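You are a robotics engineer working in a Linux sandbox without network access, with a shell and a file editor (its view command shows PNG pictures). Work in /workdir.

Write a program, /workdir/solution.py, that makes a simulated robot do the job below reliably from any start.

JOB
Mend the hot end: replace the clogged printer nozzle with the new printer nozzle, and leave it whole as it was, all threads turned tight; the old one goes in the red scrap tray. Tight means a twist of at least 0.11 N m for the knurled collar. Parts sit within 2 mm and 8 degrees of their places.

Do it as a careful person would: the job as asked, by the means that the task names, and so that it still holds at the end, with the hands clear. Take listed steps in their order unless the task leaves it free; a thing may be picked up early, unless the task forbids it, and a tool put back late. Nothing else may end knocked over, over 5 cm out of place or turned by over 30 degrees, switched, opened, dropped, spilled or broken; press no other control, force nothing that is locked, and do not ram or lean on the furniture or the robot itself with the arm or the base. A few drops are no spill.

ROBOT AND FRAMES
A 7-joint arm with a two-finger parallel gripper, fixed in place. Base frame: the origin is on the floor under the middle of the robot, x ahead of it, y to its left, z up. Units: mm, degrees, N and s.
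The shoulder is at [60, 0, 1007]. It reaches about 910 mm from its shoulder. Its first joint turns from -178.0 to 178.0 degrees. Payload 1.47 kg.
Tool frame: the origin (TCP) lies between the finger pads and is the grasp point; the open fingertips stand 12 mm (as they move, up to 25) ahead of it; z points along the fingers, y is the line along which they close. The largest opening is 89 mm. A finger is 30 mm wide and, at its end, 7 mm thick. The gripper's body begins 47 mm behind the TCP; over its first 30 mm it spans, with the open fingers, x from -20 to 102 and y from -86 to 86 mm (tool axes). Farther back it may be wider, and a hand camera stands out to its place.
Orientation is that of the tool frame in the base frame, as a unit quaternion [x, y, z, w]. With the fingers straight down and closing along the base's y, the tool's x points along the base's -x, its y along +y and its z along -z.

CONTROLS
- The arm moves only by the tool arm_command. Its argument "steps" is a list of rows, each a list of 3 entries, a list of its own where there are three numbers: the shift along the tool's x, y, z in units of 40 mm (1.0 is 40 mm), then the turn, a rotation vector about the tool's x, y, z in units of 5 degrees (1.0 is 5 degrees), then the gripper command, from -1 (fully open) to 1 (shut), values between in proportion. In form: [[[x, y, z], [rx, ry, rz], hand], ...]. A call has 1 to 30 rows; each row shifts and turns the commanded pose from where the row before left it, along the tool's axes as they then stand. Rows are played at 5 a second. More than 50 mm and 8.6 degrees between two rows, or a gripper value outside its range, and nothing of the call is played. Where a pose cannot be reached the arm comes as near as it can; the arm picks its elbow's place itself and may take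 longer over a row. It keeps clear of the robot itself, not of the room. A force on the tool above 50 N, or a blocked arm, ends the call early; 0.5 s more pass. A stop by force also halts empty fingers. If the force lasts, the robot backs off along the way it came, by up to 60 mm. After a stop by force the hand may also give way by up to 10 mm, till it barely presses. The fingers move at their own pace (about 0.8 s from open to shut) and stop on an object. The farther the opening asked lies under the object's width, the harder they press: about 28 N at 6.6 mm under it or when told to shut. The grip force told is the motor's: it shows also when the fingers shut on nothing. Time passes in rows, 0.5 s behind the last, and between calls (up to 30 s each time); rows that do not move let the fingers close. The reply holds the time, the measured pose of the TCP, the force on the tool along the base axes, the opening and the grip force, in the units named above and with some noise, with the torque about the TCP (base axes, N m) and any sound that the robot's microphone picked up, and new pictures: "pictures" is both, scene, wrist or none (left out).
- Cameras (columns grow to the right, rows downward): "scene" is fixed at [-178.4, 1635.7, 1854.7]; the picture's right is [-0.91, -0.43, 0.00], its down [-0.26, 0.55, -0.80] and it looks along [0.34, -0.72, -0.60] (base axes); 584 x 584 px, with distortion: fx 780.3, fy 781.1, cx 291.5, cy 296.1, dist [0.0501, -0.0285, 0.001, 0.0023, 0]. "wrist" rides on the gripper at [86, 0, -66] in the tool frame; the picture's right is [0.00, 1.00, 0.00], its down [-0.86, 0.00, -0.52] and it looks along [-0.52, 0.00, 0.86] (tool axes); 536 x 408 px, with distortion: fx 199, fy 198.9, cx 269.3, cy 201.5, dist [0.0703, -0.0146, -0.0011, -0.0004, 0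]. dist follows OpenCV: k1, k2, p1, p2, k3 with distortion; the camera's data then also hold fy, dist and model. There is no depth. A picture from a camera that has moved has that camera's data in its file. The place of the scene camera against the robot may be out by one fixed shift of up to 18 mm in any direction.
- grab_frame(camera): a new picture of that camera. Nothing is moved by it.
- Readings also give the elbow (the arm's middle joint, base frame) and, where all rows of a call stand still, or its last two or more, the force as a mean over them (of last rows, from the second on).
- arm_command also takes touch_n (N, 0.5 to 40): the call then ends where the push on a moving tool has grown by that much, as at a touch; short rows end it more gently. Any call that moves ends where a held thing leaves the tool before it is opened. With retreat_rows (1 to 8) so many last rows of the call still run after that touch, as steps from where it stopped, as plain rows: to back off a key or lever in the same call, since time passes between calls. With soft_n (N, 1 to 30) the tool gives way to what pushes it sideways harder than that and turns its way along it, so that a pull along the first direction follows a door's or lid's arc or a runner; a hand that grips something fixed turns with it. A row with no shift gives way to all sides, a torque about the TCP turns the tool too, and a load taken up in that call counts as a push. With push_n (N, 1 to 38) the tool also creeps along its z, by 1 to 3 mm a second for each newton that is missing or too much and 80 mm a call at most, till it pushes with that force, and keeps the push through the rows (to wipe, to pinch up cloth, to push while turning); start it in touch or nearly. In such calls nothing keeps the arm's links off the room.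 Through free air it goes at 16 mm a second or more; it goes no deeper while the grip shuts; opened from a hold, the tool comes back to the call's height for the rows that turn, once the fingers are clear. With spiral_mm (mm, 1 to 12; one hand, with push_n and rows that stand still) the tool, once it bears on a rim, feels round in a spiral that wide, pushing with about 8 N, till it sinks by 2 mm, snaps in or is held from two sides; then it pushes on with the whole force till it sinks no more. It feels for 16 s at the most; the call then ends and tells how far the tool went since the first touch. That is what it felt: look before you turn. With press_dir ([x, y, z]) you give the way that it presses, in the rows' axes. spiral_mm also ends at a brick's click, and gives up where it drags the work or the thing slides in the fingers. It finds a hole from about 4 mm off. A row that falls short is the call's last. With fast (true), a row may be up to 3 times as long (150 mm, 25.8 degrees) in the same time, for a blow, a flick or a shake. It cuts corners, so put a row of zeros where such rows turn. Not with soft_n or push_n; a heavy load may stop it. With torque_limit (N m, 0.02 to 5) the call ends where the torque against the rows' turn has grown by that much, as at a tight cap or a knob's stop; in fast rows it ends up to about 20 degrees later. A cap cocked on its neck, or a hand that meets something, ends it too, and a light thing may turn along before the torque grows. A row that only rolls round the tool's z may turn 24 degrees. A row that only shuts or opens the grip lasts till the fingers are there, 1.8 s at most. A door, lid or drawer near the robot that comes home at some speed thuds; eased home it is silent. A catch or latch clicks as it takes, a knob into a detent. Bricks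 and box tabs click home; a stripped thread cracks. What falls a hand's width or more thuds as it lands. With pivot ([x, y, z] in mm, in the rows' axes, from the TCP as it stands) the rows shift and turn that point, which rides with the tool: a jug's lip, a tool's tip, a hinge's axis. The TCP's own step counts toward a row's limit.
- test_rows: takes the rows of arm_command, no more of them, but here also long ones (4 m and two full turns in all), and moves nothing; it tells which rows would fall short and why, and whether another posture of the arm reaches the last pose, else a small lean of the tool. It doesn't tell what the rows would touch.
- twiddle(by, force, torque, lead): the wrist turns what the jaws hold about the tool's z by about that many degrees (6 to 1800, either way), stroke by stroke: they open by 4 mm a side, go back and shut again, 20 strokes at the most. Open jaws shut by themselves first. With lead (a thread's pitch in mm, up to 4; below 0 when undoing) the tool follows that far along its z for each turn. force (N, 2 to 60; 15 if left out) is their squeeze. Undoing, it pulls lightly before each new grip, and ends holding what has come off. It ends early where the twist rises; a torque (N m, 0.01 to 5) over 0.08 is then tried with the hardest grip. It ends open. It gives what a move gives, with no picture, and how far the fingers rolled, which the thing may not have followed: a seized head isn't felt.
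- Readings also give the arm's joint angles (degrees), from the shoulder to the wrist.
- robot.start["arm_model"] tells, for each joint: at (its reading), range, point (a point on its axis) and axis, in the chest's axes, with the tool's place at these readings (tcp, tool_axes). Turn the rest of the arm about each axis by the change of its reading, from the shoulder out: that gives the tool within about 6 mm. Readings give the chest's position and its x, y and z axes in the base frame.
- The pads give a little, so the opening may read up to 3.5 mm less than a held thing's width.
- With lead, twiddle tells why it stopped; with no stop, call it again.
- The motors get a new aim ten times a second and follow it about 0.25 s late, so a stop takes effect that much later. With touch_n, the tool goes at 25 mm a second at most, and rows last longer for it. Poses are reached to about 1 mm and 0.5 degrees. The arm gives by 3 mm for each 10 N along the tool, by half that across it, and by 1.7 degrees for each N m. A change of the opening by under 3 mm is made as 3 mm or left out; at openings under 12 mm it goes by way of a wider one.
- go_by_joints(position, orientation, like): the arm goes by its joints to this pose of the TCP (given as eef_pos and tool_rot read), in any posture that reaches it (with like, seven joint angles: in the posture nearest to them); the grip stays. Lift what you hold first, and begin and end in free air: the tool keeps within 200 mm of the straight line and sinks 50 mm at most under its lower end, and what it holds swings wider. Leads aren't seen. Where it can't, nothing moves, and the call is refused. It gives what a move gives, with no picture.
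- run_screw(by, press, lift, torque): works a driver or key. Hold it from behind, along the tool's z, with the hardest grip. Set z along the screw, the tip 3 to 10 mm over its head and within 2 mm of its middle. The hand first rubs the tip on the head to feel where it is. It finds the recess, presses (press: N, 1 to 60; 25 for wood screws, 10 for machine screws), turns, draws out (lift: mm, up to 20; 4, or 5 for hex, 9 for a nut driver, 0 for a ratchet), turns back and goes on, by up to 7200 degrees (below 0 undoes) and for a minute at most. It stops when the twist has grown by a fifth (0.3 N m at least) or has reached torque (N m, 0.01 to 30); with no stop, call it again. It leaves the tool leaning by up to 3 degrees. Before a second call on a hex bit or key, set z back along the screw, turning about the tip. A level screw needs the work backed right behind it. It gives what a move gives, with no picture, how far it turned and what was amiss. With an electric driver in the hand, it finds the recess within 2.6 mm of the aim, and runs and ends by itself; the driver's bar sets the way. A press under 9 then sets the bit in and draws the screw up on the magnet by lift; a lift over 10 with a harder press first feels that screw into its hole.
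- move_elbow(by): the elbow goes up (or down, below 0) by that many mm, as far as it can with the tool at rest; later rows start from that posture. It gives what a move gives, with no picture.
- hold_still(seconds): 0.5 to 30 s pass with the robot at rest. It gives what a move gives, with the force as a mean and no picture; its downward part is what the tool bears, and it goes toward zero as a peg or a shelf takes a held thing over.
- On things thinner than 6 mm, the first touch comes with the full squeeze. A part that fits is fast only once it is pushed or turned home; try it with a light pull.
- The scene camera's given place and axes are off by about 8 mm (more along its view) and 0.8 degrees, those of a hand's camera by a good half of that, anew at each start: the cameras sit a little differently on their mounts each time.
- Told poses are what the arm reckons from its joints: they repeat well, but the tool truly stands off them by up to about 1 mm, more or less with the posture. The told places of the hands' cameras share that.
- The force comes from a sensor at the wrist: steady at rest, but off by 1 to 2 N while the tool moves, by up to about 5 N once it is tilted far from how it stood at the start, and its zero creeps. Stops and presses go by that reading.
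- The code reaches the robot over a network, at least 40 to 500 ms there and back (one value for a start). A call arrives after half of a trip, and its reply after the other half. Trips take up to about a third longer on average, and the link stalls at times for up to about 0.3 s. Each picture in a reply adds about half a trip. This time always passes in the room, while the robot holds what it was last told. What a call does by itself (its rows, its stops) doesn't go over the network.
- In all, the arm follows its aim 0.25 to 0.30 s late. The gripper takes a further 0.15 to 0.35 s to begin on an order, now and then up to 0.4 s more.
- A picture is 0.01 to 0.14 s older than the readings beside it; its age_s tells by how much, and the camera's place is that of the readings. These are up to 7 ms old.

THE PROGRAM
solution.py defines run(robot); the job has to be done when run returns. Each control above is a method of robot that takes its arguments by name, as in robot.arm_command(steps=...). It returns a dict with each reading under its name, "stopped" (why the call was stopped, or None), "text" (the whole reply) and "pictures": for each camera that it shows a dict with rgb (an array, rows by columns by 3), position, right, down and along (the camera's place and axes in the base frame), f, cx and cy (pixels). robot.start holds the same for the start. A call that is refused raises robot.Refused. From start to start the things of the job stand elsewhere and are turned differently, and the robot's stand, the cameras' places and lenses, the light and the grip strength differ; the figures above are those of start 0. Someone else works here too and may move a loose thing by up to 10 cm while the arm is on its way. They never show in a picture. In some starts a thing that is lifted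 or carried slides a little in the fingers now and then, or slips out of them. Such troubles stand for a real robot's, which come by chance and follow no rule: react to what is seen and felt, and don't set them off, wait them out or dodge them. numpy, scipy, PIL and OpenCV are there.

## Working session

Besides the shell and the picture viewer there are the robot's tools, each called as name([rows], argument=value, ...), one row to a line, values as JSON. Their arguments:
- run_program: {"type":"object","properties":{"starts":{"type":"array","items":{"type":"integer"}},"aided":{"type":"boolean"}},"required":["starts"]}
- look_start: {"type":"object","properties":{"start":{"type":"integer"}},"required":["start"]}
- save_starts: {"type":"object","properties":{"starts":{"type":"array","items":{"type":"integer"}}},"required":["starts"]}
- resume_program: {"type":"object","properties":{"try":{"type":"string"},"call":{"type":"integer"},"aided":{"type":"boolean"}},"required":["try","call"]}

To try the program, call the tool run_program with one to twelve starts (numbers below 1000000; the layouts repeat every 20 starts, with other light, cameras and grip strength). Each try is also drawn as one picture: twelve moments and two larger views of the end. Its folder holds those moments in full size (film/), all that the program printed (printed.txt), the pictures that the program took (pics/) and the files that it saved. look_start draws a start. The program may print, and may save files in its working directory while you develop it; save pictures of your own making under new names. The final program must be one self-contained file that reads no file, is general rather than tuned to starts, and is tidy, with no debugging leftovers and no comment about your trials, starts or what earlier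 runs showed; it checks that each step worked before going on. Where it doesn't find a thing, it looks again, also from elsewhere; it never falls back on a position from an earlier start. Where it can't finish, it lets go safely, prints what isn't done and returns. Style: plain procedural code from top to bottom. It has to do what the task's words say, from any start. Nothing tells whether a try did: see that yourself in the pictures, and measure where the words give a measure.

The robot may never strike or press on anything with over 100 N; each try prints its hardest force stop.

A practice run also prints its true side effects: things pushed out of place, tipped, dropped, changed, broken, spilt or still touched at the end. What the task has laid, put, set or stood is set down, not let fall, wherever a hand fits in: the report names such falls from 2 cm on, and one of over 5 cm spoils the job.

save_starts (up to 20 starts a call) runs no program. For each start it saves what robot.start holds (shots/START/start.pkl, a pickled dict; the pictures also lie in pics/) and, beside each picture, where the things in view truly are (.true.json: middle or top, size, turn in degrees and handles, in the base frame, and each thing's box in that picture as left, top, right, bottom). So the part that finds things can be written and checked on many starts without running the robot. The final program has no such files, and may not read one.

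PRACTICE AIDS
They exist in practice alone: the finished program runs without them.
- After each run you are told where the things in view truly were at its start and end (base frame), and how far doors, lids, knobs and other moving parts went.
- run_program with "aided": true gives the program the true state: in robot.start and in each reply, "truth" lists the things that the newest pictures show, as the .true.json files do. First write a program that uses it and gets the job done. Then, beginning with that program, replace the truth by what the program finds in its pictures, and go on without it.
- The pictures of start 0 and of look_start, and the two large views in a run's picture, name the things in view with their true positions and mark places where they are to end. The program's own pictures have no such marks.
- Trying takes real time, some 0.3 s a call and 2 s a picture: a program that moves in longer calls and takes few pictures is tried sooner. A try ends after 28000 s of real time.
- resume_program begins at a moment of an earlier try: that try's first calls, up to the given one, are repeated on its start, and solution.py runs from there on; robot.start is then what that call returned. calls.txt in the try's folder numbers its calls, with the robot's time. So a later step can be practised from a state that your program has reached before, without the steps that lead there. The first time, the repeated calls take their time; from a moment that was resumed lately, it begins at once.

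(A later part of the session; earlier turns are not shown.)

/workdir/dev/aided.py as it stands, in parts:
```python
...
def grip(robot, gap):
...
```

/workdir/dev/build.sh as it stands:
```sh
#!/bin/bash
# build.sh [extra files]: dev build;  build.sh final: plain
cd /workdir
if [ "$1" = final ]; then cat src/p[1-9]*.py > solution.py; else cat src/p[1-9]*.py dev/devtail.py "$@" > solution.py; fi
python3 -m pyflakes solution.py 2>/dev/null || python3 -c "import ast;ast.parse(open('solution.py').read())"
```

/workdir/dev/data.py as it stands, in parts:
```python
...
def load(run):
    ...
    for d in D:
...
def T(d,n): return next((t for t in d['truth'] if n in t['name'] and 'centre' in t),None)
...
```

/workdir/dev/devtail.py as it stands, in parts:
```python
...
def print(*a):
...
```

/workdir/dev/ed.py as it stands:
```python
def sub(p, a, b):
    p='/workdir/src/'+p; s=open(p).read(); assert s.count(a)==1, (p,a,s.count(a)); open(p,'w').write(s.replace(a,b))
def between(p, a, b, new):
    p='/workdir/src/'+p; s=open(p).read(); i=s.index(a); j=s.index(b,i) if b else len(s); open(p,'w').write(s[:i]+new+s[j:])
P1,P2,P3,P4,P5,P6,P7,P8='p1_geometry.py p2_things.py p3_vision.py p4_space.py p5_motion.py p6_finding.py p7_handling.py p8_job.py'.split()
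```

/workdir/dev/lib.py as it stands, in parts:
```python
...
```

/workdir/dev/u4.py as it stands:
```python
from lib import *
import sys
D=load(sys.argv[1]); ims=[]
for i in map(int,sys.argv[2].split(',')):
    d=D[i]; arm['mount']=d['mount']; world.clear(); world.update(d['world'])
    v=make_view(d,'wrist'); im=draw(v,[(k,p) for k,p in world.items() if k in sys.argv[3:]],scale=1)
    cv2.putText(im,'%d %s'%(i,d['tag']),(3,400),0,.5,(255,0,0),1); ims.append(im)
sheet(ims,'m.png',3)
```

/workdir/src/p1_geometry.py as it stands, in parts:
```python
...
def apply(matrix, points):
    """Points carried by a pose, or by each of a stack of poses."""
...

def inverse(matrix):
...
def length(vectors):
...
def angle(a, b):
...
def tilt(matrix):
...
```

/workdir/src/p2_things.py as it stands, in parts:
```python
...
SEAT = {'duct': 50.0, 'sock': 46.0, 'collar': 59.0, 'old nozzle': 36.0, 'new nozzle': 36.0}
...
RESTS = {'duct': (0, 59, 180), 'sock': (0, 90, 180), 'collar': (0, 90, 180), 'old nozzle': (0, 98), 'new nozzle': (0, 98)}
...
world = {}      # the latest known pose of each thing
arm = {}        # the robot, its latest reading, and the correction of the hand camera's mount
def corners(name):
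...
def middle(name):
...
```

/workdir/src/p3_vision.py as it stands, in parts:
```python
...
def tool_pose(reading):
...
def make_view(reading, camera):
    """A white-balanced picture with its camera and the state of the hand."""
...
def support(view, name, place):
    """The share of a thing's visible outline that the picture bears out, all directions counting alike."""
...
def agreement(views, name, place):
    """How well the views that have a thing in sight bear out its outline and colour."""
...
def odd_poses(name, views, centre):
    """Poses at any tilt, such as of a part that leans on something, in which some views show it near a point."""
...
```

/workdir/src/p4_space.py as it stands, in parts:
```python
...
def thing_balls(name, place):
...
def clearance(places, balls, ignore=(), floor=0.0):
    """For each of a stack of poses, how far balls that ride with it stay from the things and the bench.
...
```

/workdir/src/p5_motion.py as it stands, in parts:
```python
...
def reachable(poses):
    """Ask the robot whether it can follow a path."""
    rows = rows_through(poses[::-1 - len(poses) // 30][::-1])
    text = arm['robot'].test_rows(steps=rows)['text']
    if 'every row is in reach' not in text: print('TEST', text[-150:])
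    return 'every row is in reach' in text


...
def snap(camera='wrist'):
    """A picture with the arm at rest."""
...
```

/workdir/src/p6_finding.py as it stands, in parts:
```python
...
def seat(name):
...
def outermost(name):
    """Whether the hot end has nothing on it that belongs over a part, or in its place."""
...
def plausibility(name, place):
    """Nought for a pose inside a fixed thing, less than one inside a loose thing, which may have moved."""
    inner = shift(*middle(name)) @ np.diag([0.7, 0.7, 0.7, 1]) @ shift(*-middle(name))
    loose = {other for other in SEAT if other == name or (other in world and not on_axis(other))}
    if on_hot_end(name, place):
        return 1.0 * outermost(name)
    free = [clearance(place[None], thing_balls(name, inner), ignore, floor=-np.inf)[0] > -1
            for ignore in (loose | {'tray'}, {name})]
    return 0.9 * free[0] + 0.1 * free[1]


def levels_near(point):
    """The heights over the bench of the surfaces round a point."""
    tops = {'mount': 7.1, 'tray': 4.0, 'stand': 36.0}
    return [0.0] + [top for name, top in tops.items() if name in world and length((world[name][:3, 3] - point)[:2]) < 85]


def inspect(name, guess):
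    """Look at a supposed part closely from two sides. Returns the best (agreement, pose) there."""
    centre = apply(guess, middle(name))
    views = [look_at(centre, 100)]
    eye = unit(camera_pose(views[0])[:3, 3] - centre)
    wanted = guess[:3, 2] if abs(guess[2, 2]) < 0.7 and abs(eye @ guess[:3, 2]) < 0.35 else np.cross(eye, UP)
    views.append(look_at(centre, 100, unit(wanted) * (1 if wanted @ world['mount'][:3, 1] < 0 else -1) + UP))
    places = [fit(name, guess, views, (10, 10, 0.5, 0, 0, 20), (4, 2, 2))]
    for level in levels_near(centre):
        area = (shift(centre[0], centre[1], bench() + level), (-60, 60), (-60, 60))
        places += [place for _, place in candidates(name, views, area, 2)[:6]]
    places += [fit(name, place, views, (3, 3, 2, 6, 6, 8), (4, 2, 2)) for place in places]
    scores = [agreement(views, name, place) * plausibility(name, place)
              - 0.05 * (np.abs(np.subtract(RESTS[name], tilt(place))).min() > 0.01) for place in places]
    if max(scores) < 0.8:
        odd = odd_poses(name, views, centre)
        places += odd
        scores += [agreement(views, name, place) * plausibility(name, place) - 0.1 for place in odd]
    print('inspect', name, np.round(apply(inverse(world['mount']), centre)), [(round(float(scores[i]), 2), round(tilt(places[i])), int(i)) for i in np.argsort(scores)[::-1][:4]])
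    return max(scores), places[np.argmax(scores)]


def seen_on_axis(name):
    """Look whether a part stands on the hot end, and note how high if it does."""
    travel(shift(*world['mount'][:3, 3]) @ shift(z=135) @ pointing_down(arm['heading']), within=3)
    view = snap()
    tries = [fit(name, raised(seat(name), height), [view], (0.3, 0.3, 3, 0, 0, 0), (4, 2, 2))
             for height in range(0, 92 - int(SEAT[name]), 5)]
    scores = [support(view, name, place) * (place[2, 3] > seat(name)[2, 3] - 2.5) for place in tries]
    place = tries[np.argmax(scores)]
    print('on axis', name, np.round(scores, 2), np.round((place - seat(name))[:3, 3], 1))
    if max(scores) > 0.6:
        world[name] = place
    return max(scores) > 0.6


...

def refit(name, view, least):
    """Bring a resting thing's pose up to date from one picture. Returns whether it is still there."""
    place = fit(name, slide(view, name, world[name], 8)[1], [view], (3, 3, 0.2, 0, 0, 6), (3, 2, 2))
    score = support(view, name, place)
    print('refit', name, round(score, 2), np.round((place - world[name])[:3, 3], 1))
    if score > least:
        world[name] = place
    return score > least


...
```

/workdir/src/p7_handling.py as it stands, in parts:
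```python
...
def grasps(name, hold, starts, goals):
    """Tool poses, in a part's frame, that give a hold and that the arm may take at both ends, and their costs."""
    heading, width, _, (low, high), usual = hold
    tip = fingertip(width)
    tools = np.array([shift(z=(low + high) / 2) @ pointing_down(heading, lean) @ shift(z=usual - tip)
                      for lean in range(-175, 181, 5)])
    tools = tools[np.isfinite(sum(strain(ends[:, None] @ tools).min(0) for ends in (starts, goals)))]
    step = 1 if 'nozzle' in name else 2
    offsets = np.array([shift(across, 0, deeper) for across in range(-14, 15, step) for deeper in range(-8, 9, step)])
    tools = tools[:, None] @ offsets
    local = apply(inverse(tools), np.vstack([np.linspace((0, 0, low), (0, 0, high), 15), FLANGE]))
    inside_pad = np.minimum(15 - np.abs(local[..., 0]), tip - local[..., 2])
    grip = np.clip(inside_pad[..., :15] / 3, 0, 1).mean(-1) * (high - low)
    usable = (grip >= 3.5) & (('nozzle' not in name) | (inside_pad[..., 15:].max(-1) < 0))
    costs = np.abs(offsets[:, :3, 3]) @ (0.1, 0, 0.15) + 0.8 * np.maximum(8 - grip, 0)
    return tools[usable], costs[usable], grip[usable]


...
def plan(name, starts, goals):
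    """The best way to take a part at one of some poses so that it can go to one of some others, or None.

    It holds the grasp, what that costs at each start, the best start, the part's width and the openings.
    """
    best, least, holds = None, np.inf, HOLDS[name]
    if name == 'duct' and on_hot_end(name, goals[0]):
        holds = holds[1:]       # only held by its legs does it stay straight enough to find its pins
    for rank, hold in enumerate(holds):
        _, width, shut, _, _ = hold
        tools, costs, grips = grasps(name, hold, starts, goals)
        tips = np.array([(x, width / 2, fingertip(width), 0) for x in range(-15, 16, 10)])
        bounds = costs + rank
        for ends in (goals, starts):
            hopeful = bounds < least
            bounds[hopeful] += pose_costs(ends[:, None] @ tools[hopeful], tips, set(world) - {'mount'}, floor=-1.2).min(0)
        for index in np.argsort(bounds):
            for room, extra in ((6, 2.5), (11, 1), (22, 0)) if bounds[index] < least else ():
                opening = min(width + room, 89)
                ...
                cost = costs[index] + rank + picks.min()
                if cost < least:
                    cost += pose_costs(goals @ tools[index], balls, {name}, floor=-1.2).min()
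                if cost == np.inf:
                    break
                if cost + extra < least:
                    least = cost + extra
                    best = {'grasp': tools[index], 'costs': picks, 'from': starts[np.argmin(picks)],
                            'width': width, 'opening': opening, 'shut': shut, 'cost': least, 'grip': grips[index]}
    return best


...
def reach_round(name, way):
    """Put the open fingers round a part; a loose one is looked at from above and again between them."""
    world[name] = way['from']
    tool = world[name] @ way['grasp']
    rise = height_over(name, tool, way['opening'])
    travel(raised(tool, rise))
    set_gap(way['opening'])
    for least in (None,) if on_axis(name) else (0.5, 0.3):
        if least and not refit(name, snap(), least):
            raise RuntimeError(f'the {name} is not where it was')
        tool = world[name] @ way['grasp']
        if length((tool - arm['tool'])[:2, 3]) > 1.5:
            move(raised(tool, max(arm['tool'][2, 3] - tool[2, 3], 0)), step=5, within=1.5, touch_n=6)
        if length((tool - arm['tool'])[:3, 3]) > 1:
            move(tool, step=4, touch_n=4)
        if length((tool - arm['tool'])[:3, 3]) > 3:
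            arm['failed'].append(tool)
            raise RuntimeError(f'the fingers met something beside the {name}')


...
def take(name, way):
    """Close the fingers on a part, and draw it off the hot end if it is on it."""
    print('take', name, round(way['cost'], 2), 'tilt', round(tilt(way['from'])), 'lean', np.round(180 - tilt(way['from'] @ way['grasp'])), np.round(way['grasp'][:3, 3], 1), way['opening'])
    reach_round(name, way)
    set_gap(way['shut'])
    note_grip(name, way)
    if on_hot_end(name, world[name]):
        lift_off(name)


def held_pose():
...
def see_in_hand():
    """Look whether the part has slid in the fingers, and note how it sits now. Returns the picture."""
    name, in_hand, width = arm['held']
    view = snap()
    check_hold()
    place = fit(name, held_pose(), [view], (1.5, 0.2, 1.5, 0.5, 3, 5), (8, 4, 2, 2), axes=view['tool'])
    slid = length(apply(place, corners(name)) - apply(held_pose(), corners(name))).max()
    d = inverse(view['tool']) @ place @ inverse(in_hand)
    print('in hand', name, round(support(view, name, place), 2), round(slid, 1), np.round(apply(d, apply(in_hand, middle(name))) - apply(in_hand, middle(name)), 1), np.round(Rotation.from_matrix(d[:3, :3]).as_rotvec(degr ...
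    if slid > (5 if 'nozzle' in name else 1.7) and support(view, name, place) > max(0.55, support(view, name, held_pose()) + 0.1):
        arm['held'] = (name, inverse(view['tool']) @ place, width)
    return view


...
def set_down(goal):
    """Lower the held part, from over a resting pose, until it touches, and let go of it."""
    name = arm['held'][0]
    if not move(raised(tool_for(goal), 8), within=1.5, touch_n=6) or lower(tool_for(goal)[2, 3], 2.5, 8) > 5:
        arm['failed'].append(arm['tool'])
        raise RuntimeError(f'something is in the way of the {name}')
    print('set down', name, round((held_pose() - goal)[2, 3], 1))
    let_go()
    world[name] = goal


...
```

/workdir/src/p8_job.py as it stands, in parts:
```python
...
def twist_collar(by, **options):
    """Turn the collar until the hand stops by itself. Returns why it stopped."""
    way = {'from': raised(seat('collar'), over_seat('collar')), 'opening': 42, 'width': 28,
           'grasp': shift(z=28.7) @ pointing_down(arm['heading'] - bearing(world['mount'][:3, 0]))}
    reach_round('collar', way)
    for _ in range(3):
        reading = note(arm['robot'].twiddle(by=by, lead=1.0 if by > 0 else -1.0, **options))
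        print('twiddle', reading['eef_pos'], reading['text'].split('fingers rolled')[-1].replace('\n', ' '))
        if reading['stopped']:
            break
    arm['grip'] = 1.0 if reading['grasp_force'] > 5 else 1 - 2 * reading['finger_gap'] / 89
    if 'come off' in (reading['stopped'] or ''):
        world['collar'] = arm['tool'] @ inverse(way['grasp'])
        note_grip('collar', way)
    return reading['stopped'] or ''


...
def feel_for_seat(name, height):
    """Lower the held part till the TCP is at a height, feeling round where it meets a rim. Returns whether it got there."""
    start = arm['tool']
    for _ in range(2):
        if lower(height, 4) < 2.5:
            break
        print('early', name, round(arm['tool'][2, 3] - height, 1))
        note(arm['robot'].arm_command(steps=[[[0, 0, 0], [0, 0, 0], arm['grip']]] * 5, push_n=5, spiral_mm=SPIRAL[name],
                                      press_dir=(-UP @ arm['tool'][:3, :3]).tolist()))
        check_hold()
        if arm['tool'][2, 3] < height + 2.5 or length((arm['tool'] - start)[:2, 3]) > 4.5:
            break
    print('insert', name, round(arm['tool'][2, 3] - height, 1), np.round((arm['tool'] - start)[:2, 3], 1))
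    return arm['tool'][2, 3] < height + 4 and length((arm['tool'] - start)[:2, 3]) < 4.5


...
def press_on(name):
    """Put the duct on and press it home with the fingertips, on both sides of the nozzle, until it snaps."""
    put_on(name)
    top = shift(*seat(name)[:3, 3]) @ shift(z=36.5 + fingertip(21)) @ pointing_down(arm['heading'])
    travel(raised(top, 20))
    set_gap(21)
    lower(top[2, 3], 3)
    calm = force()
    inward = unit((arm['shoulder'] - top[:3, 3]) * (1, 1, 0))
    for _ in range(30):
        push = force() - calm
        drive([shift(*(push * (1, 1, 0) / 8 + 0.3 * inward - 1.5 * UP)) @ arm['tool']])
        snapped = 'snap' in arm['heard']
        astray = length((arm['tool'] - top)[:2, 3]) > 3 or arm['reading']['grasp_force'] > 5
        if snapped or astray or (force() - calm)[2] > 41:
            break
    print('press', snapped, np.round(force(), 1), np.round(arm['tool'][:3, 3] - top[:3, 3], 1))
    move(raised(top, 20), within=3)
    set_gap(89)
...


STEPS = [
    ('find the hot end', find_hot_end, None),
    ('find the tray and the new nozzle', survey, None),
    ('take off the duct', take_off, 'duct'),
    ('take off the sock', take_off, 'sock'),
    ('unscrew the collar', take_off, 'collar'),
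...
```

View /workdir/dev/m.png

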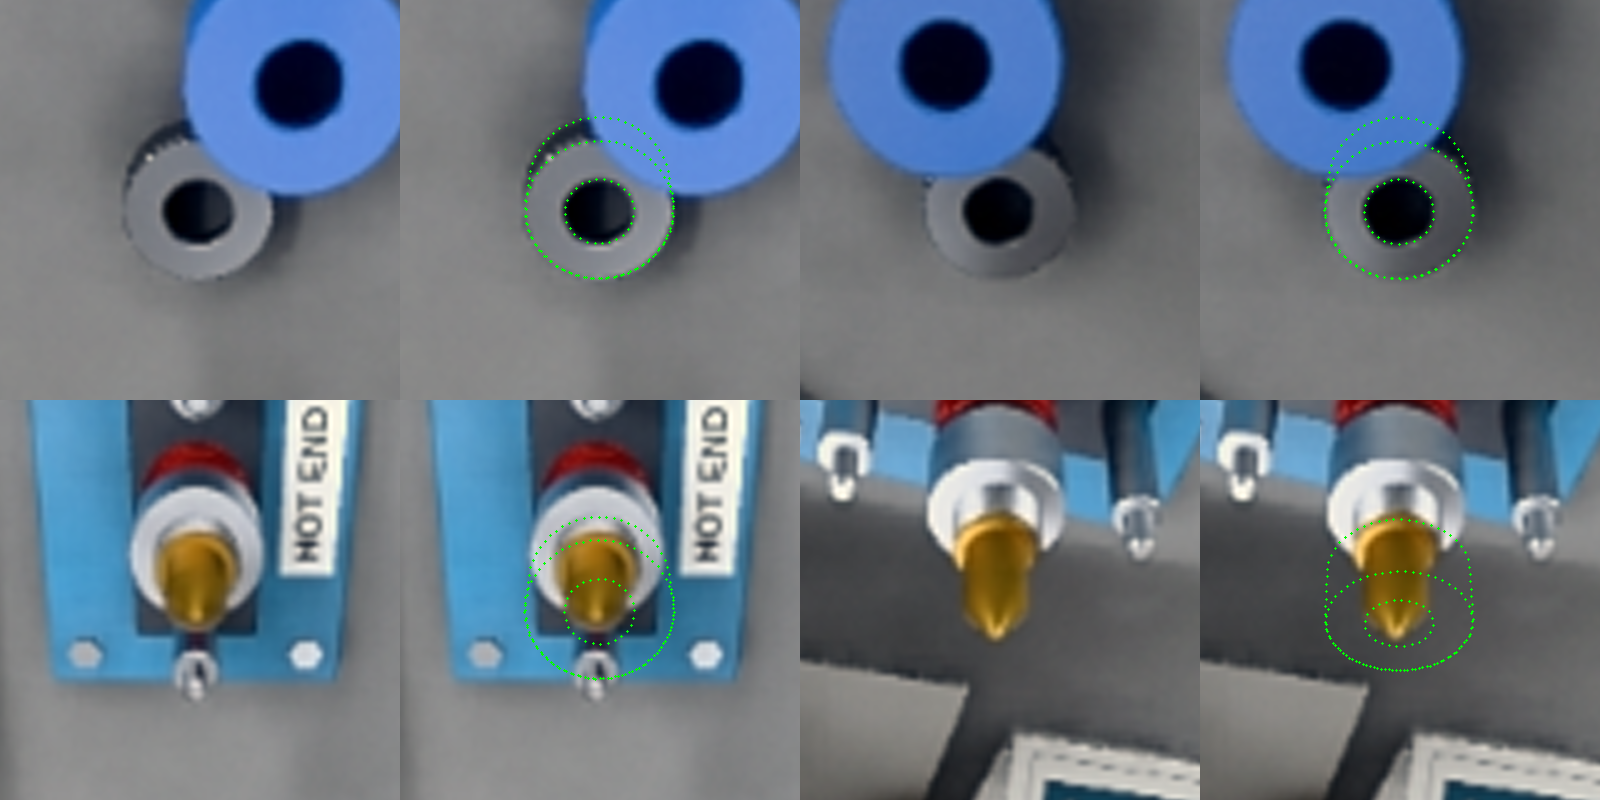

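```bash
cd /workdir/dev; cat > w5.py <<'E'
from lib import *
import os
for r in sorted(os.listdir('../runs')):
    if r[:3] not in ('029','030','031','032','035','036'): continue
    try: D=load(r)
    except Exception: continue
    for i in range(len(D)-1):
        d=D[i]
        if d['tag']=='look_at<inspect' and D[i+1]['tag']=='look_at<inspect':
            for name in ('collar',):
                w=d['world']
                if name in w and np.allclose(apply(inverse(w['mount'])@w[name],middle(name)),(0,0,80),atol=.5) and np.allclose(D[i+1]['world'][name],w[name]):
                    arm['mount']=d['mount']; world.clear(); world.update(w)
                    views=[make_view(x,'wrist') for x in D[i:i+2]]
                    odd=odd_poses(name,views,apply(w[name],middle(name)))
                    res=sorted([(agreement(views,name,p),k) for k,p in enumerate(odd)])[::-1][:4]
                    print(r,i,[(round(s,2),round(tilt(odd[k])),np.round(apply(inverse(w['mount'])@odd[k],middle(name))).tolist()) for s,k in res])
E
python3 w5.py
```

```text
036_start48 39 [(np.float64(0.62), 175, [-0.0, 0.0, 51.0]), (np.float64(0.6), 144, [-0.0, -1.0, 57.0]), (np.float64(0.58), 99, [-1.0, -3.0, 63.0]), (np.float64(0.55), 99, [-0.0, 1.0, 60.0])]
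036_start49 63 [(np.float64(0.63), 179, [0.0, -0.0, 51.0]), (np.float64(0.62), 3, [0.0, -1.0, 50.0]), (np.float64(0.6), 3, [0.0, -1.0, 50.0]), (np.float64(0.59), 115, [-0.0, -5.0, 55.0])]
036_start52 59 [(np.float64(0.66), 169, [-1.0, 1.0, 52.0]), (np.float64(0.56), 2, [0.0, 0.0, 51.0]), (np.float64(0.54), 34, [1.0, -1.0, 59.0]), (np.float64(0.54), 81, [6.0, -2.0, 67.0])]
```

```bash
cd /workdir/dev; cat > e_.py <<'E'
from ed import *
sub(P6,"""        return 1.0 * outermost(name)
""","""        off_seat = apply(inverse(seat(name)) @ place, middle(name)) - middle(name)
        return 1.0 * (outermost(name) and (off_seat[2] > -2.5 or length(off_seat[:2]) > 12))
""")
sub(P6,"""def refit(name, view, least):""","""def hidden(name):
    \"\"\"Whether another thing stands between the hand's camera and a part.\"\"\"
    sight = np.linspace(apply(world[name], middle(name)), (arm['tool'] @ arm['mount'])[:3, 3], 30)
    return clearance(np.eye(4)[None], np.c_[sight, np.zeros(30)], {name}, floor=-np.inf)[0] < 0


def refit(name, view, least):""")
sub(P7,"""        if least and not refit(name, snap(), least):
""","""        if least and not refit(name, snap(), least) and not hidden(name):
""")
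E
python3 e_.py; cat > w6.py <<'E'
from lib import *
import os
for r in sorted(os.listdir('../runs')):
    if r[:3] not in ('035','036'): continue
    D=load(r)
    for i,d in enumerate(D):
        if d['tag'].startswith('reach_round'):
            arm['mount']=d['mount']; world.clear(); world.update(d['world']); arm['tool']=tool_pose(d)
            name=min((n for n in SEAT if n in world),key=lambda n: length((apply(world[n],middle(n))-arm['tool'][:3,3])[:2]))
            v=make_view(d,'wrist'); s=support(v,name,world[name]); 
            if hidden(name) or s<0.6: print(r,i,name,round(tilt(world[name])),hidden(name),round(s,2))
E
python3 w6.py
```

```text
035_start41 38 collar 90 False 0.53
035_start41 59 new nozzle 98 False 0.55
035_start41 81 new nozzle 98 False 0.58
035_start42 39 sock 95 False 0.55
035_start45 28 old nozzle 98 False 0.54
036_start46 15 duct 7 False 0.45
036_start46 30 collar 0 False 0.01
036_start47 31 collar 0 False 0.0
036_start48 84 new nozzle 7 False 0.54
036_start49 19 sock 90 True 0.2
036_start49 27 sock 90 True 0.18
036_start49 57 collar 180 True 0.7
036_start50 64 duct 59 False 0.59
036_start52 80 collar 0 True 0.49
036_start52 81 collar 0 True 0.45
```

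```bash
cd /workdir/dev; grep -v -e call -e TEST ../runs/036_start48/log.txt | grep -A40 "pic 78 " | cut -c1-170; grep -v -e call -e TEST ../runs/036_start46/log.txt | grep -A22 "pic 9 " | cut -c1-170
```

```text
  764   pic 78 look_at<take_stock
  764 refit sock 0.99 [ 0.4 -0.1  0. ]
  769   pic 79 look_at<take_stock
  769 refit collar 0.95 [ 0.6  0.3 -0. ]
  769 take old nozzle 0.04 tilt 0 lean 0.0 [-0.  -0.  60.4] 34
  788   pic 80 see_in_hand<hover
  788 in hand old nozzle 0.97 0.8 [ 0.3  0.1 -0.7] [ 0.1 -0.2  0.2]
  788 refit tray 0.74 [0.9 0.  0.1]
  792 set down old nozzle -0.7
  799   pic 81 look_at<lookouts
  801   pic 82 scrap<carry_out
  801 refit old nozzle 0.78 [-0.1  0.5  0. ]
  801 take new nozzle 3.04 tilt 7 lean 27.0 [ 0.   9.3 59.4] 34
  810   pic 83 reach_round<take
  810 refit new nozzle 0.77 [-0.4  0.3  0. ]
  815   pic 84 reach_round<take
  815 refit new nozzle 0.57 [ 0.2 -0.1 -0. ]
  824   pic 85 see_in_hand<hover
  824 in hand new nozzle 0.68 2.2 [ 0.4 -0.   0.7] [0.  3.2 0. ]
  830 insert new nozzle -2.3 [ 0.  -0.2]
  839   pic 86 seen_on_axis<put_on
  839 on axis new nozzle [0.76 0.77 0.73 0.04 0.13 0.13 0.11 0.04 0.07 0.08 0.1  0.11] [0.2 0.1 0.5]
  839 take collar 0.06 tilt 0 lean 0.0 [-0.  -0.  28.3] 50
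  846   pic 87 reach_round<take
  846 refit collar 0.96 [-0.5 -0.2 -0.1]
  849   pic 88 reach_round<take
  849 refit collar 0.94 [ 0.1 -0.3 -0. ]
  856   pic 89 see_in_hand<hover
  856 in hand collar 0.96 1.2 [-0.6  0.   0.5] [-0.1 -1.2 -0.8]
  864 insert collar -0.0 [-0.4 -0.1]
  870   pic 90 seen_on_axis<put_on
  870 on axis collar [0.78 0.78 0.28 0.32 0.28 0.07 0.07] [-0.1  0.   2.1]
  950 twiddle [461.7, 399.4, 817.9] : 1078.0 strokes: 8 stopped: the twist at the wrist rose to the torque asked for
  956   pic 91 seen_on_axis<screw_on
  956 on axis collar [0.85 0.85 0.32 0.3  0.24 0.08 0.03] [-0.   0.  -0.3]
  956 take sock 0.1 tilt 0 lean 0.0 [-0.  -0.  36.3] 58
  963   pic 92 reach_round<take
  963 refit sock 0.99 [-0.4  0.1 -0.1]
  967   pic 93 reach_round<take
  967 refit sock 0.96 [ 0.   0.1 -0.1]
  975 DROP sock [ -2. -97. 100.]
   63   pic 9 look_at<inspect
   63 inspect new nozzle [-131. -124.   26.] [(0.93, 0, 1), (0.93, 0, 2), (0.9, 0, 0), (0.88, 0, 8)]
   63 LOCATED new nozzle (array([-131., -125.,   26.]), 0) true [(array([-130., -125.,   26.]), 0)]
   63 take duct 0.0 tilt 0 lean 0.0 [-0.   0.  42.9] 70
   87 DROP duct [-130.  -40.  105.]
   87 Trying to take off the duct: the duct slipped out of the fingers.
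   96   pic 10 seen_on_axis<locate
   96 on axis duct [0.05 0.05 0.03 0.06 0.06 0.1  0.09 0.08 0.04] [ 0.1 -0.1 28.8]
  100   pic 11 look_at<lookouts
  104   pic 12 look_at<inspect
  110   pic 13 look_at<inspect
  110 inspect duct [ 0.  0. 80.] [(0.91, 7, 14), (0.91, 7, 21), (0.91, 7, 15), (0.91, 7, 20)]
  110 LOCATED duct (array([-60., -35.,  21.]), 7) true [(array([-59., -35.,  22.]), 8)]
  119   pic 14 look_at<take_stock
  119 refit new nozzle 0.94 [ 0.  -0.6 -0. ]
  119 take duct 0.52 tilt 7 lean 7.0 [-2.   0.  42.9] 70
  125   pic 15 reach_round<take
  125 refit duct 0.98 [-1.  -1.3  0.1]
  130   pic 16 reach_round<take
  130 refit duct 0.92 [-0.1 -0.3  0.4]
  136   pic 17 see_in_hand<hover
  136 in hand duct 0.97 0.8 [ 0.1  0.1 -0.4] [-0.6 -0.4 -0. ]
  140 set down duct -0.9
```

```bash
cd /workdir/dev; grep -v -e call -e TEST ../runs/036_start48/log.txt | grep -B4 -A1 "inspect new nozzle" | cut -c1-170; python3 u4.py 036_start48 8,9,83,84 "new nozzle"
```

```text
   48   pic 6 look_at<lookouts
   52   pic 7 look_at<lookouts
   61   pic 8 look_at<inspect
   66   pic 9 look_at<inspect
   66 inspect new nozzle [-251.   67.   26.] [(0.92, 7, 14), (0.92, 7, 15), (0.9, 7, 13), (0.87, 0, 1)]
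   66 LOCATED new nozzle (array([-252.,   69.,   26.]), 7) true [(array([-253.,   66.,   26.]), 0)]
```

View /workdir/dev/m.png

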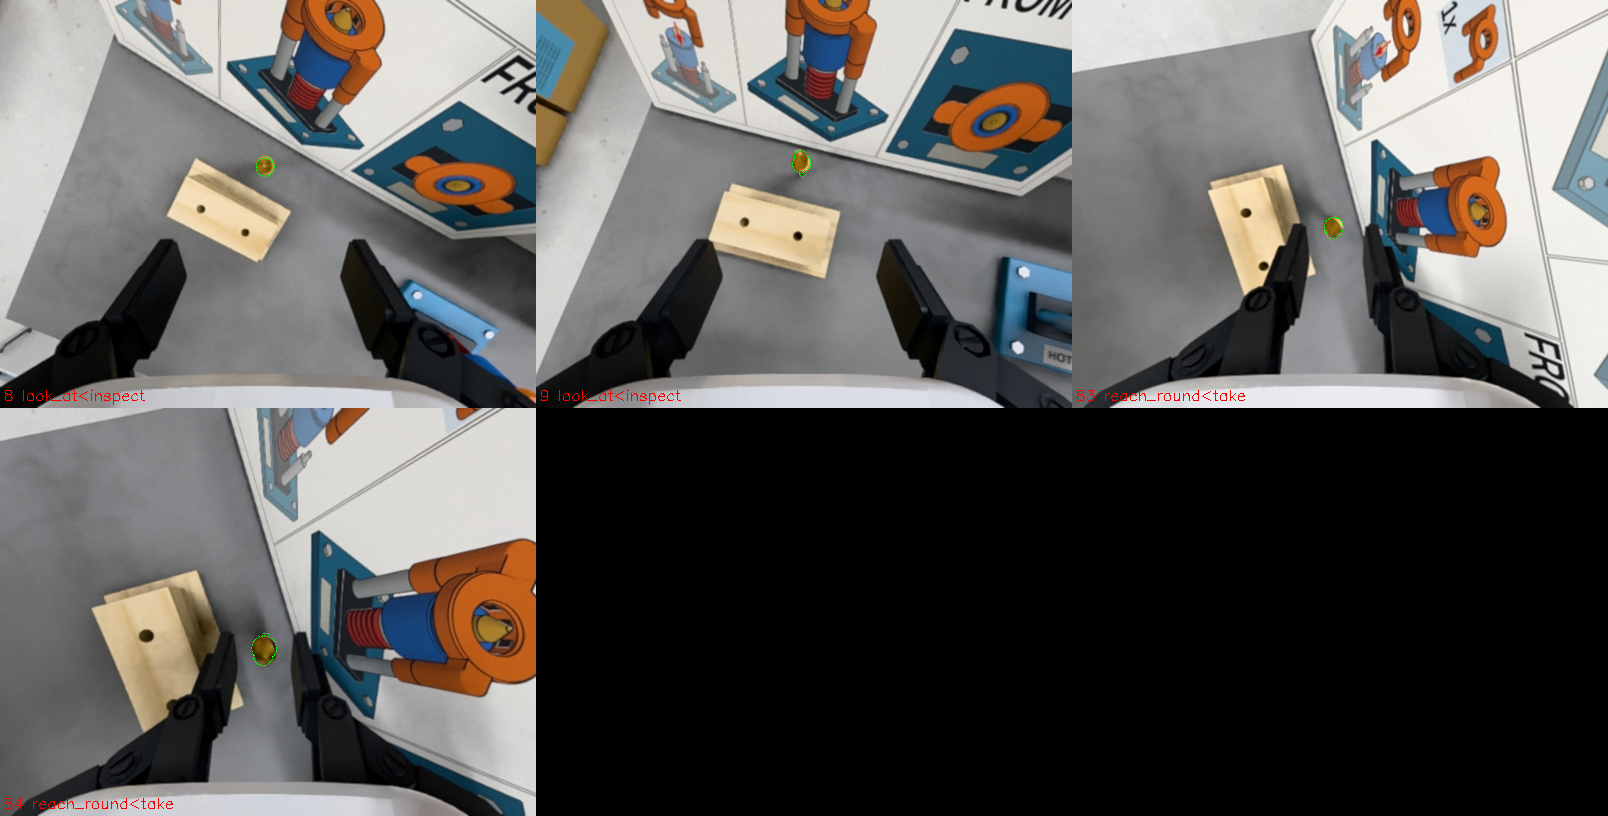

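```bash
cd /workdir/dev; cat > e_.py <<'E'
from ed import *
sub(P6,"""def levels_near(point):""","""def oddness(name, place):
    \"\"\"A charge for a tilt at which a part doesn't rest by itself; more if there is nothing to lean on.\"\"\"
    if np.abs(np.subtract(RESTS[name], tilt(place))).min() < 0.01:
        return 0.0
    return 0.05 if clearance(place[None], thing_balls(name, np.eye(4)), {name}, floor=-np.inf)[0] < 4 else 0.15


def levels_near(point):""")
sub(P6,"""    scores = [agreement(views, name, place) * plausibility(name, place)
              - 0.05 * (np.abs(np.subtract(RESTS[name], tilt(place))).min() > 0.01) for place in places]
""","""    scores = [agreement(views, name, place) * plausibility(name, place) - oddness(name, place) for place in places]
""")
sub(P6,"""* plausibility(name, place) - 0.1 for place in odd]""","""* plausibility(name, place) - oddness(name, place) - 0.05 for place in odd]""")
E
python3 e_.py; cat > w7.py <<'E'
from lib import *
import os,builtins
_look=[]
def look_at(*a): return _look.pop(0)
for r in sorted(os.listdir('../runs')):
    if r[:3] not in sys.argv[1:]: continue
    try: D=load(r)
    except Exception: continue
    log=open('../runs/%s/log.txt'%r).read().split('\n')
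    for k,l in enumerate(log):
        if ' inspect ' in l and 'call' not in l:
            name=l.split(' inspect ')[1].split(' [')[0]
            pics=[int(x.split('pic')[1].split()[0]) for x in log[:k] if ' pic ' in x][-2:]
            d=D[pics[1]]; arm['mount']=d['mount']; world.clear(); world.update(d['world'])
            _look[:]=[make_view(D[i],'wrist') for i in pics]
            _p=print; print=lambda *a:None
            s,p=inspect(name,world[name]); print=_p
            t=T(d,name.replace('old nozzle','clogged').replace('new nozzle','new'))
            c=apply(p,middle(name)); old=l.split('[(')[1].split(')')[0]
            near=t and length(c-t['centre'])<25
            if (near and (s<0.75 or abs(tilt(p)-t['tilt'])>2 or length(c-t['centre'])>2.5)) or (not near and s>0.45): print(r,pics,name,'old',old,'new %.2f tilt %d'%(s,tilt(p)),'true',t and (t['tilt'],round(length(c-t['centre']),1)))
E
(python3 w7.py 035 029 030 > /tmp/a.txt 2>&1 & python3 w7.py 036 031 032 > /tmp/b.txt 2>&1; wait); cat /tmp/a.txt /tmp/b.txt
```

```text
Traceback (most recent call last):
  File "/workdir/dev/w7.py", line 17, in <module>
    s,p=inspect(name,world[name]); print=_p
        ~~~~~~~^^^^^^^^^^^^^^^^^^
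  File "/workdir/src/p6_finding.py", line 150, in inspect
    views = [look_at(centre, 100)]
             ~~~~~~~^^^^^^^^^^^^^
  File "/workdir/src/p6_finding.py", line 36, in look_at
    for heading in arm['heading'] + np.arange(0, 360, 15) for lean in (-25, 0, 20, 40)])
                   ~~~^^^^^^^^^^^
KeyError: 'heading'
Traceback (most recent call last):
  File "/workdir/dev/w7.py", line 17, in <module>
    s,p=inspect(name,world[name]); print=_p
        ~~~~~~~^^^^^^^^^^^^^^^^^^
  File "/workdir/src/p6_finding.py", line 150, in inspect
    views = [look_at(centre, 100)]
             ~~~~~~~^^^^^^^^^^^^^
  File "/workdir/src/p6_finding.py", line 36, in look_at
    for heading in arm['heading'] + np.arange(0, 360, 15) for lean in (-25, 0, 20, 40)])
                   ~~~^^^^^^^^^^^
KeyError: 'heading'
```

```bash
cd /workdir/dev; sed -i 's/^def look_at(\*a): return _look.pop(0)/import lib; lib.look_at=lambda *a: _look.pop(0); lib.print=lambda *a: None/; s/_p=print; print=lambda \*a:None//; s/; print=_p//' w7.py; export OMP_NUM_THREADS=1; (timeout 550 python3 w7.py 035 029 030 > /tmp/a.txt 2>&1 & timeout 550 python3 w7.py 036 031 032 > /tmp/b.txt 2>&1; wait); cat /tmp/a.txt /tmp/b.txt
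```

```text
035_start40 [37, 38] collar old 0.47, 90, 7 new 0.47 tilt 90 true None
035_start40 [39, 40] collar old 0.68, 90, 1 new 0.68 tilt 90 true (90, np.float64(0.7))
035_start41 [26, 27] collar old 0.88, 180, 1 new 0.88 tilt 180 true None
035_start41 [71, 72] new nozzle old 0.62, 98, 1 new 0.67 tilt 98 true (97, np.float64(1.1))
035_start43 [23, 24] old nozzle old 0.59, 98, 7 new 0.60 tilt 98 true (98, np.float64(0.5))
035_start43 [44, 45] old nozzle old 0.64, 78, 7 new 0.64 tilt 78 true (98, np.float64(1.0))
035_start45 [22, 23] old nozzle old 0.74, 98, 1 new 0.53 tilt 98 true (98, np.float64(1.1))
036_start48 [22, 23] collar old 0.92, 180, 1 new 0.92 tilt 180 true None
036_start48 [39, 40] collar old 0.52, 175, 29 new 0.48 tilt 90 true (90, np.float64(160.7))
036_start48 [42, 43] collar old 0.66, 90, 1 new 0.66 tilt 90 true (90, np.float64(1.4))
036_start48 [44, 45] collar old 0.57, 90, 9 new 0.53 tilt 90 true None
036_start48 [49, 50] collar old 0.54, 90, 0 new 0.54 tilt 90 true None
036_start49 [47, 48] collar old 0.77, 180, 1 new 0.77 tilt 180 true None
036_start49 [53, 54] sock old 0.99, 0, 1 new 0.99 tilt 0 true None
036_start49 [63, 64] collar old 0.53, 179, 26 new 0.51 tilt 90 true (90, np.float64(122.1))
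036_start52 [38, 39] old nozzle old 0.69, 100, 14 new 0.69 tilt 99 true (98, np.float64(1.0))
036_start52 [55, 56] collar old 0.65, 0, 1 new 0.65 tilt 0 true (0, np.float64(1.7))
036_start52 [59, 60] collar old 0.6, 88, 21 new 0.60 tilt 87 true (0, np.float64(81.2))
```

```bash
cd /workdir/dev; cat > e_.py <<'E'
from ed import *
sub(P6,"""        off_seat = apply(inverse(seat(name)) @ place, middle(name)) - middle(name)
        return 1.0 * (outermost(name) and (off_seat[2] > -2.5 or length(off_seat[:2]) > 12))
""","""        sunk = apply(place, corners(name))[:, 2].min() < seat(name)[2, 3] - 2.5
        return 1.0 * (outermost(name) and not (sunk and name == 'collar'))     # the heater block looks like a collar
""")
E
python3 e_.py; sed -i 's/if r\[:3\] not in sys.argv\[1:\]/if not any(r.startswith(a) for a in sys.argv[1:])/' w7.py;  export OMP_NUM_THREADS=1; (timeout 550 python3 w7.py 036_start48 > /tmp/a.txt 2>&1 & timeout 550 python3 w7.py 036_start49 036_start52 > /tmp/b.txt 2>&1; wait); cat /tmp/a.txt /tmp/b.txt; grep -v -e call -e TEST ../runs/036_start48/log.txt | grep -A28 "pic 36 " | cut -c1-170; python3 u4.py 036_start48 42,43,44,45,49,50 collar
```

```text
036_start48 [22, 23] collar old 0.92, 180, 1 new 0.92 tilt 180 true None
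036_start48 [39, 40] collar old 0.52, 175, 29 new 0.48 tilt 90 true (90, np.float64(160.7))
036_start48 [42, 43] collar old 0.66, 90, 1 new 0.66 tilt 90 true (90, np.float64(1.4))
036_start48 [44, 45] collar old 0.57, 90, 9 new 0.53 tilt 90 true None
036_start48 [49, 50] collar old 0.54, 90, 0 new 0.54 tilt 90 true None
036_start49 [47, 48] collar old 0.77, 180, 1 new 0.77 tilt 180 true None
036_start49 [53, 54] sock old 0.99, 0, 1 new 0.99 tilt 0 true None
036_start49 [63, 64] collar old 0.53, 179, 26 new 0.51 tilt 90 true (90, np.float64(122.1))
036_start52 [38, 39] old nozzle old 0.69, 100, 14 new 0.69 tilt 99 true (98, np.float64(1.0))
036_start52 [55, 56] collar old 0.65, 0, 1 new 0.65 tilt 0 true (0, np.float64(1.7))
036_start52 [59, 60] collar old 0.6, 88, 21 new 0.60 tilt 87 true (0, np.float64(81.2))
  430   pic 36 look_at<lookouts
  437   pic 37 look_at<inspect
  444   pic 38 look_at<inspect
  444 inspect collar [74. 23. 14.] [(0.34, 90, 10), (0.33, 90, 12), (0.29, 89, 23), (0.23, 86, 25)]
  454   pic 39 look_at<inspect
  460   pic 40 look_at<inspect
  460 inspect collar [ 0.  0. 80.] [(0.52, 175, 29), (0.5, 144, 32), (0.48, 99, 27), (0.48, 90, 7)]
  469   pic 41 look_at<lookouts
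  474   pic 42 look_at<inspect
  482   pic 43 look_at<inspect
  482 inspect collar [-125.  -77.   14.] [(0.66, 90, 1), (0.66, 90, 0), (0.63, 90, 2), (0.61, 89, 7)]
  489   pic 44 look_at<inspect
  499   pic 45 look_at<inspect
  499 inspect collar [-55. 107.  14.] [(0.57, 90, 9), (0.57, 90, 8), (0.57, 90, 11), (0.57, 90, 10)]
  508   pic 46 look_at<inspect
  514   pic 47 look_at<inspect
  514 inspect collar [125. -65.  14.] [(0.19, 90, 1), (0.17, 180, 2), (0.16, 97, 17), (0.16, 85, 8)]
  522   pic 48 look_at<lookouts
  529   pic 49 look_at<inspect
  532   pic 50 look_at<inspect
  532 inspect collar [-327.  106.   14.] [(0.54, 90, 0), (0.48, 90, 7), (0.0, 90, 4), (0.0, 90, 3)]
  542   pic 51 look_at<lookouts
  548   pic 52 look_at<lookouts
  554   pic 53 look_at<lookouts
  562   pic 54 look_at<lookouts
  569   pic 55 look_at<inspect
  575   pic 56 look_at<inspect
  575 inspect collar [  12. -246.   14.] [(0.24, 98, 17), (0.21, 90, 1), (0.21, 90, 2), (0.21, 90, 3)]
  584   pic 57 look_at<inspect
```

View /workdir/dev/m.png

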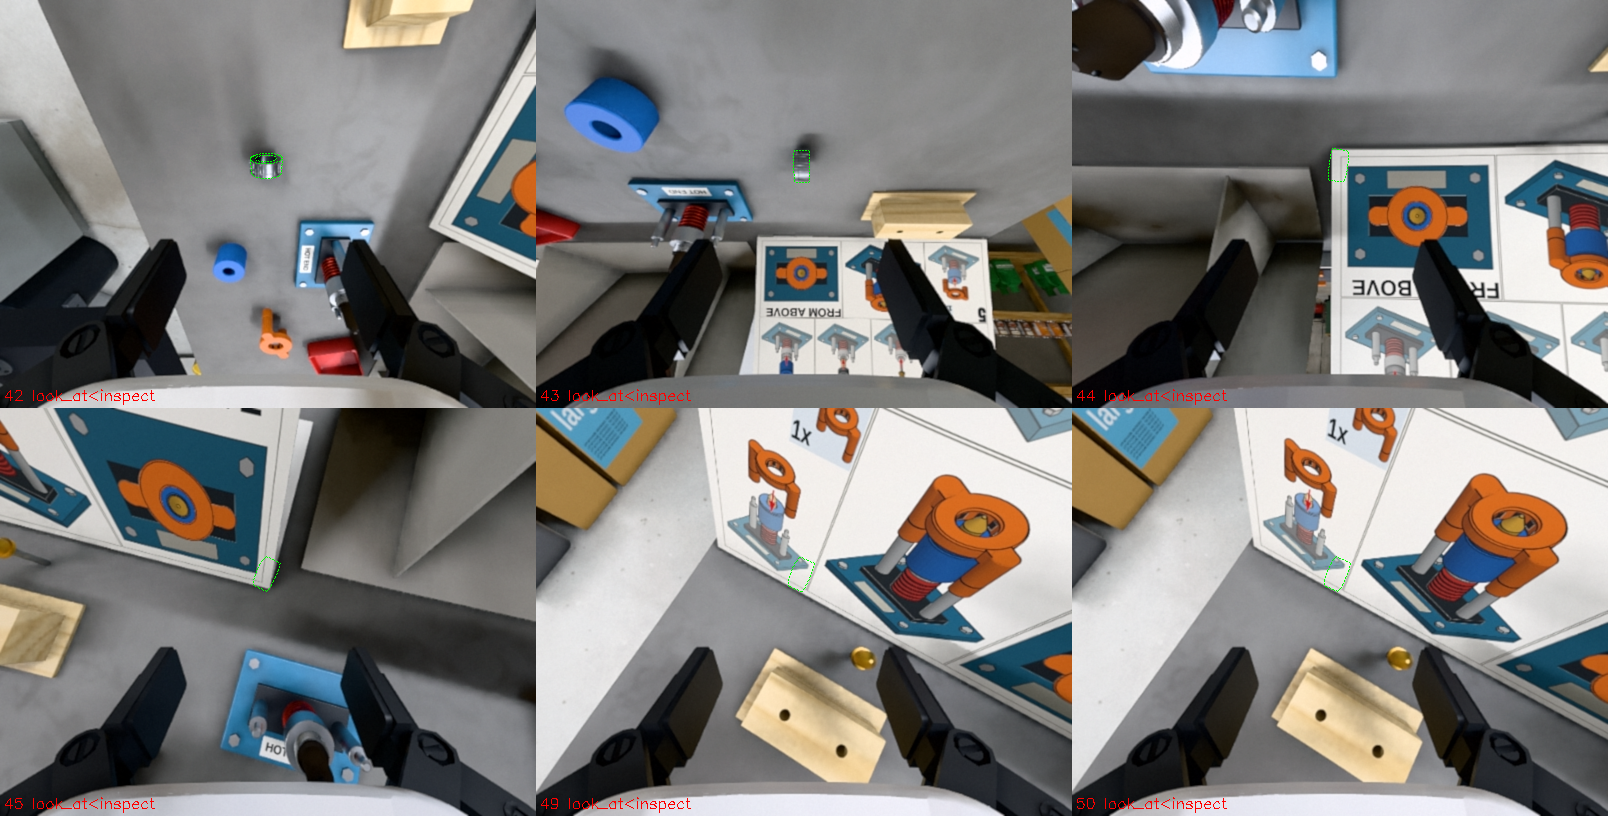

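```bash
cd /workdir/dev; cp -r ../src /tmp/src_before_tidy; cat > e_.py <<'E'
from ed import *
import re
def drop(p,start):
    path='/workdir/src/'+p; L=open(path).read().split('\n'); M=[l for l in L if not l.strip().startswith(start)]
    assert len(L)-len(M)==1,(p,start); open(path,'w').write('\n'.join(M))
sub(P5,"""    text = arm['robot'].test_rows(steps=rows)['text']
    if 'every row is in reach' not in text: print('TEST', text[-150:])
    return 'every row is in reach' in text
""","""    return 'every row is in reach' in arm['robot'].test_rows(steps=rows)['text']
""")
for p,s in ((P6,"print('inspect'"),(P6,"print('on axis'"),(P6,"print('refit'"),(P7,"print('take'"),(P7,"print('in hand'"),(P7,"d = inverse(view['tool']) @ place"),(P7,"print('set down'"),(P8,"print('twiddle'"),(P8,"print('early'"),(P8,"print('insert'"),(P8,"print('press'")):
    drop(p,s)
sub(P7,"return tools[usable], costs[usable], grip[usable]","return tools[usable], costs[usable]")
sub(P7,"tools, costs, grips = grasps(","tools, costs = grasps(")
sub(P7,", 'cost': least, 'grip': grips[index]}",", 'cost': least}")
sub(P7,"It holds the grasp, what that costs at each start, the best start, the part's width and the openings.","It holds the grasp, what that costs at each start and in all, the best start, the width and the openings.")
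E
python3 e_.py; grep -n "print(" ../src/*.py; cat >> devtail.py <<'E'


def _loc(p, name): return np.round(apply(inverse(world['mount']) @ p, middle(name)), 1), round(tilt(p))
def _wrap(fname, report):
    f = globals()[fname]
    def g(*a, **k):
        before = {n: p.copy() for n, p in world.items()}; before['held'] = arm.get('held'); before['tool'] = arm.get('tool')
        r = f(*a, **k)
        print(fname, *report(r, before, *a)); return r
    globals()[fname] = g
_wrap('inspect', lambda r, b, name, guess: (name, round(r[0], 2), *_loc(r[1], name)))
_wrap('seen_on_axis', lambda r, b, name: (name, r, np.round((world[name] - seat(name))[:3, 3], 1) if r else ''))
_wrap('refit', lambda r, b, name, view, least: (name, r, round(support(view, name, world[name]), 2), np.round((world[name] - b[name])[:3, 3], 1)))
_wrap('feel_for_seat', lambda r, b, name, height: (name, r, round(arm['tool'][2, 3] - height, 1), np.round((arm['tool'] - b['tool'])[:2, 3], 1)))
_wrap('see_in_hand', lambda r, b: (arm['held'][0], round(support(r, arm['held'][0], held_pose()), 2), np.round((arm['held'][1] - b['held'][1])[:3, 3], 1), round(angle(arm['held'][1][:3, 2], b['held'][1][:3, 2]))))
_wrap('twist_collar', lambda r, b, by: (r,))
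_wrap('locate', lambda r, b, name: (name, *_loc(world[name], name)))
_take = take
def take(name, way):
    print('take', name, round(way['cost'], 2), 'tilt', round(tilt(way['from'])), 'lean', np.round(180 - tilt(way['from'] @ way['grasp'])), np.round(way['grasp'][:3, 3], 1), way['opening'])
    return _take(name, way)
E
cat drops.py dbuild.sh brief.sh; ./build.sh; awk 'length>125' ../src/*.py | wc -l
```

```text
../src/p8_job.py:190:            print(f'Trying to {text}: {trouble}.')
../src/p8_job.py:202:            print('Not done: ' + '; '.join(text for text, _, _ in STEPS[number:]) + '.')
../src/p8_job.py:205:        print('The hot end is mended.')
../src/p8_job.py:209:        print(f'The hand may not be clear: {trouble}.')


# ---- practice only: let go of carried parts on purpose
import random as _random
_drive = drive; _note_grip = note_grip; _D = {'left': None, 'count': {}, 'rng': None}
def note_grip(name, way):
    _note_grip(name, way)
    if _D['rng'] is None: _D['rng'] = _random.Random(int(arm['robot'].start['pictures']['wrist']['rgb'].sum()) + _SALT)
    key = (name, on_axis(name)); _D['count'][key] = _D['count'].get(key, 0) + 1
    _D['left'] = _D['rng'].uniform(*_RANGE) if _D['count'][key] == 1 and name in _WHICH and _D['rng'].random() < _SHARE else None
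def drive(poses, **options):
    if arm['held'] and _D['left'] is not None:
        pts = np.array([arm['tool'][:3, 3]] + [p[:3, 3] for p in poses]); s = np.cumsum(length(np.diff(pts, axis=0)))
        if s[-1] > _D['left'] and not options:
            k = int(np.searchsorted(s, _D['left'])); _D['left'] = None; at = poses[k] @ arm['held'][1]
            rows = rows_through(poses[:k + 3] + [poses[:k + 3][-1]] * 6)
            for row in rows[max(k - 1, 0):-1]: row[2] = float(np.clip(1 - 2 * (arm['held'][2] + 5) / 89, -1, 1))
            for first in range(0, len(rows), 30): note(arm['robot'].arm_command(steps=rows[first:first + 30]))
            set_gap((1 - arm['grip']) * 89 / 2)
            print('DROP', arm['held'][0], np.round(apply(inverse(world['mount']), at[:3, 3])))
            arm['heard'] = ''; check_hold(); return None
        _D['left'] = max(_D['left'] - s[-1], 0)
    return _drive(poses, **options)
_locate = locate
def locate(name):
    try: _locate(name)
    finally:
        key = {'old nozzle': 'clogged', 'new nozzle': 'new printer'}.get(name, name)
        ts = [t for d in _DATA[-12:] for t in d.get('truth', []) if key in t['name'] and 'centre' in t][-1:]
        loc = lambda p: np.round(apply(inverse(world['mount']), p))
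        print('LOCATED', name, (loc(apply(world[name], middle(name))), round(tilt(world[name]))) if name in world else None, 'true', [(loc(t['centre']), t['tilt']) for t in ts])
#!/bin/bash
# dbuild.sh salt share "names" lo hi
cd /workdir
echo "_SALT = $1; _SHARE = ${2:-1}; _WHICH = '${3:-duct sock collar old nozzle new nozzle}'; _RANGE = (${4:-10}, ${5:-280})" > /tmp/salt.py
dev/build.sh dev/drops.py /tmp/salt.py
#!/bin/bash
for r in "$@"; do echo "== $r"; grep 'DROP\|LOCATED\|Trying\|Not done\|mended\|Error\|TEST\|may not\|take .*tilt [1-9][0-9]' /workdir/runs/$r/log.txt | sed 's/array//g; s/np.float64//g; s/Trying to [^:]*:/!/; s/[][().,]//g; s/  */ /g; s/LOCATED/L/' | awk '{k=$0; sub(/^ *[0-9]+ /,"",k); if (prev ~ /DROP/ && k ~ /slipped/) {prev=k; next}; prev=k; if (seen[k]++<2) print}' | cut -c1-110; done
3
```

```bash
cd /workdir/dev; cat > /tmp/sweep.py <<'E'


_best = best_hot_end; _C = [0]
def best_hot_end(views, area, count):
    _C[0] += 1
    r = _best(views[:1], area, count)
    print('look', _C[0], None if r is None else np.round(r[:3, 3]), np.round(arm['tool'][:3, 3]), arm['reading']['joint angles'])
    return None if _C[0] <= 11 or _C[0] in (13,) else r
STEPS[1:] = []
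E
./build.sh /tmp/sweep.py
```

```text
(no output)
```

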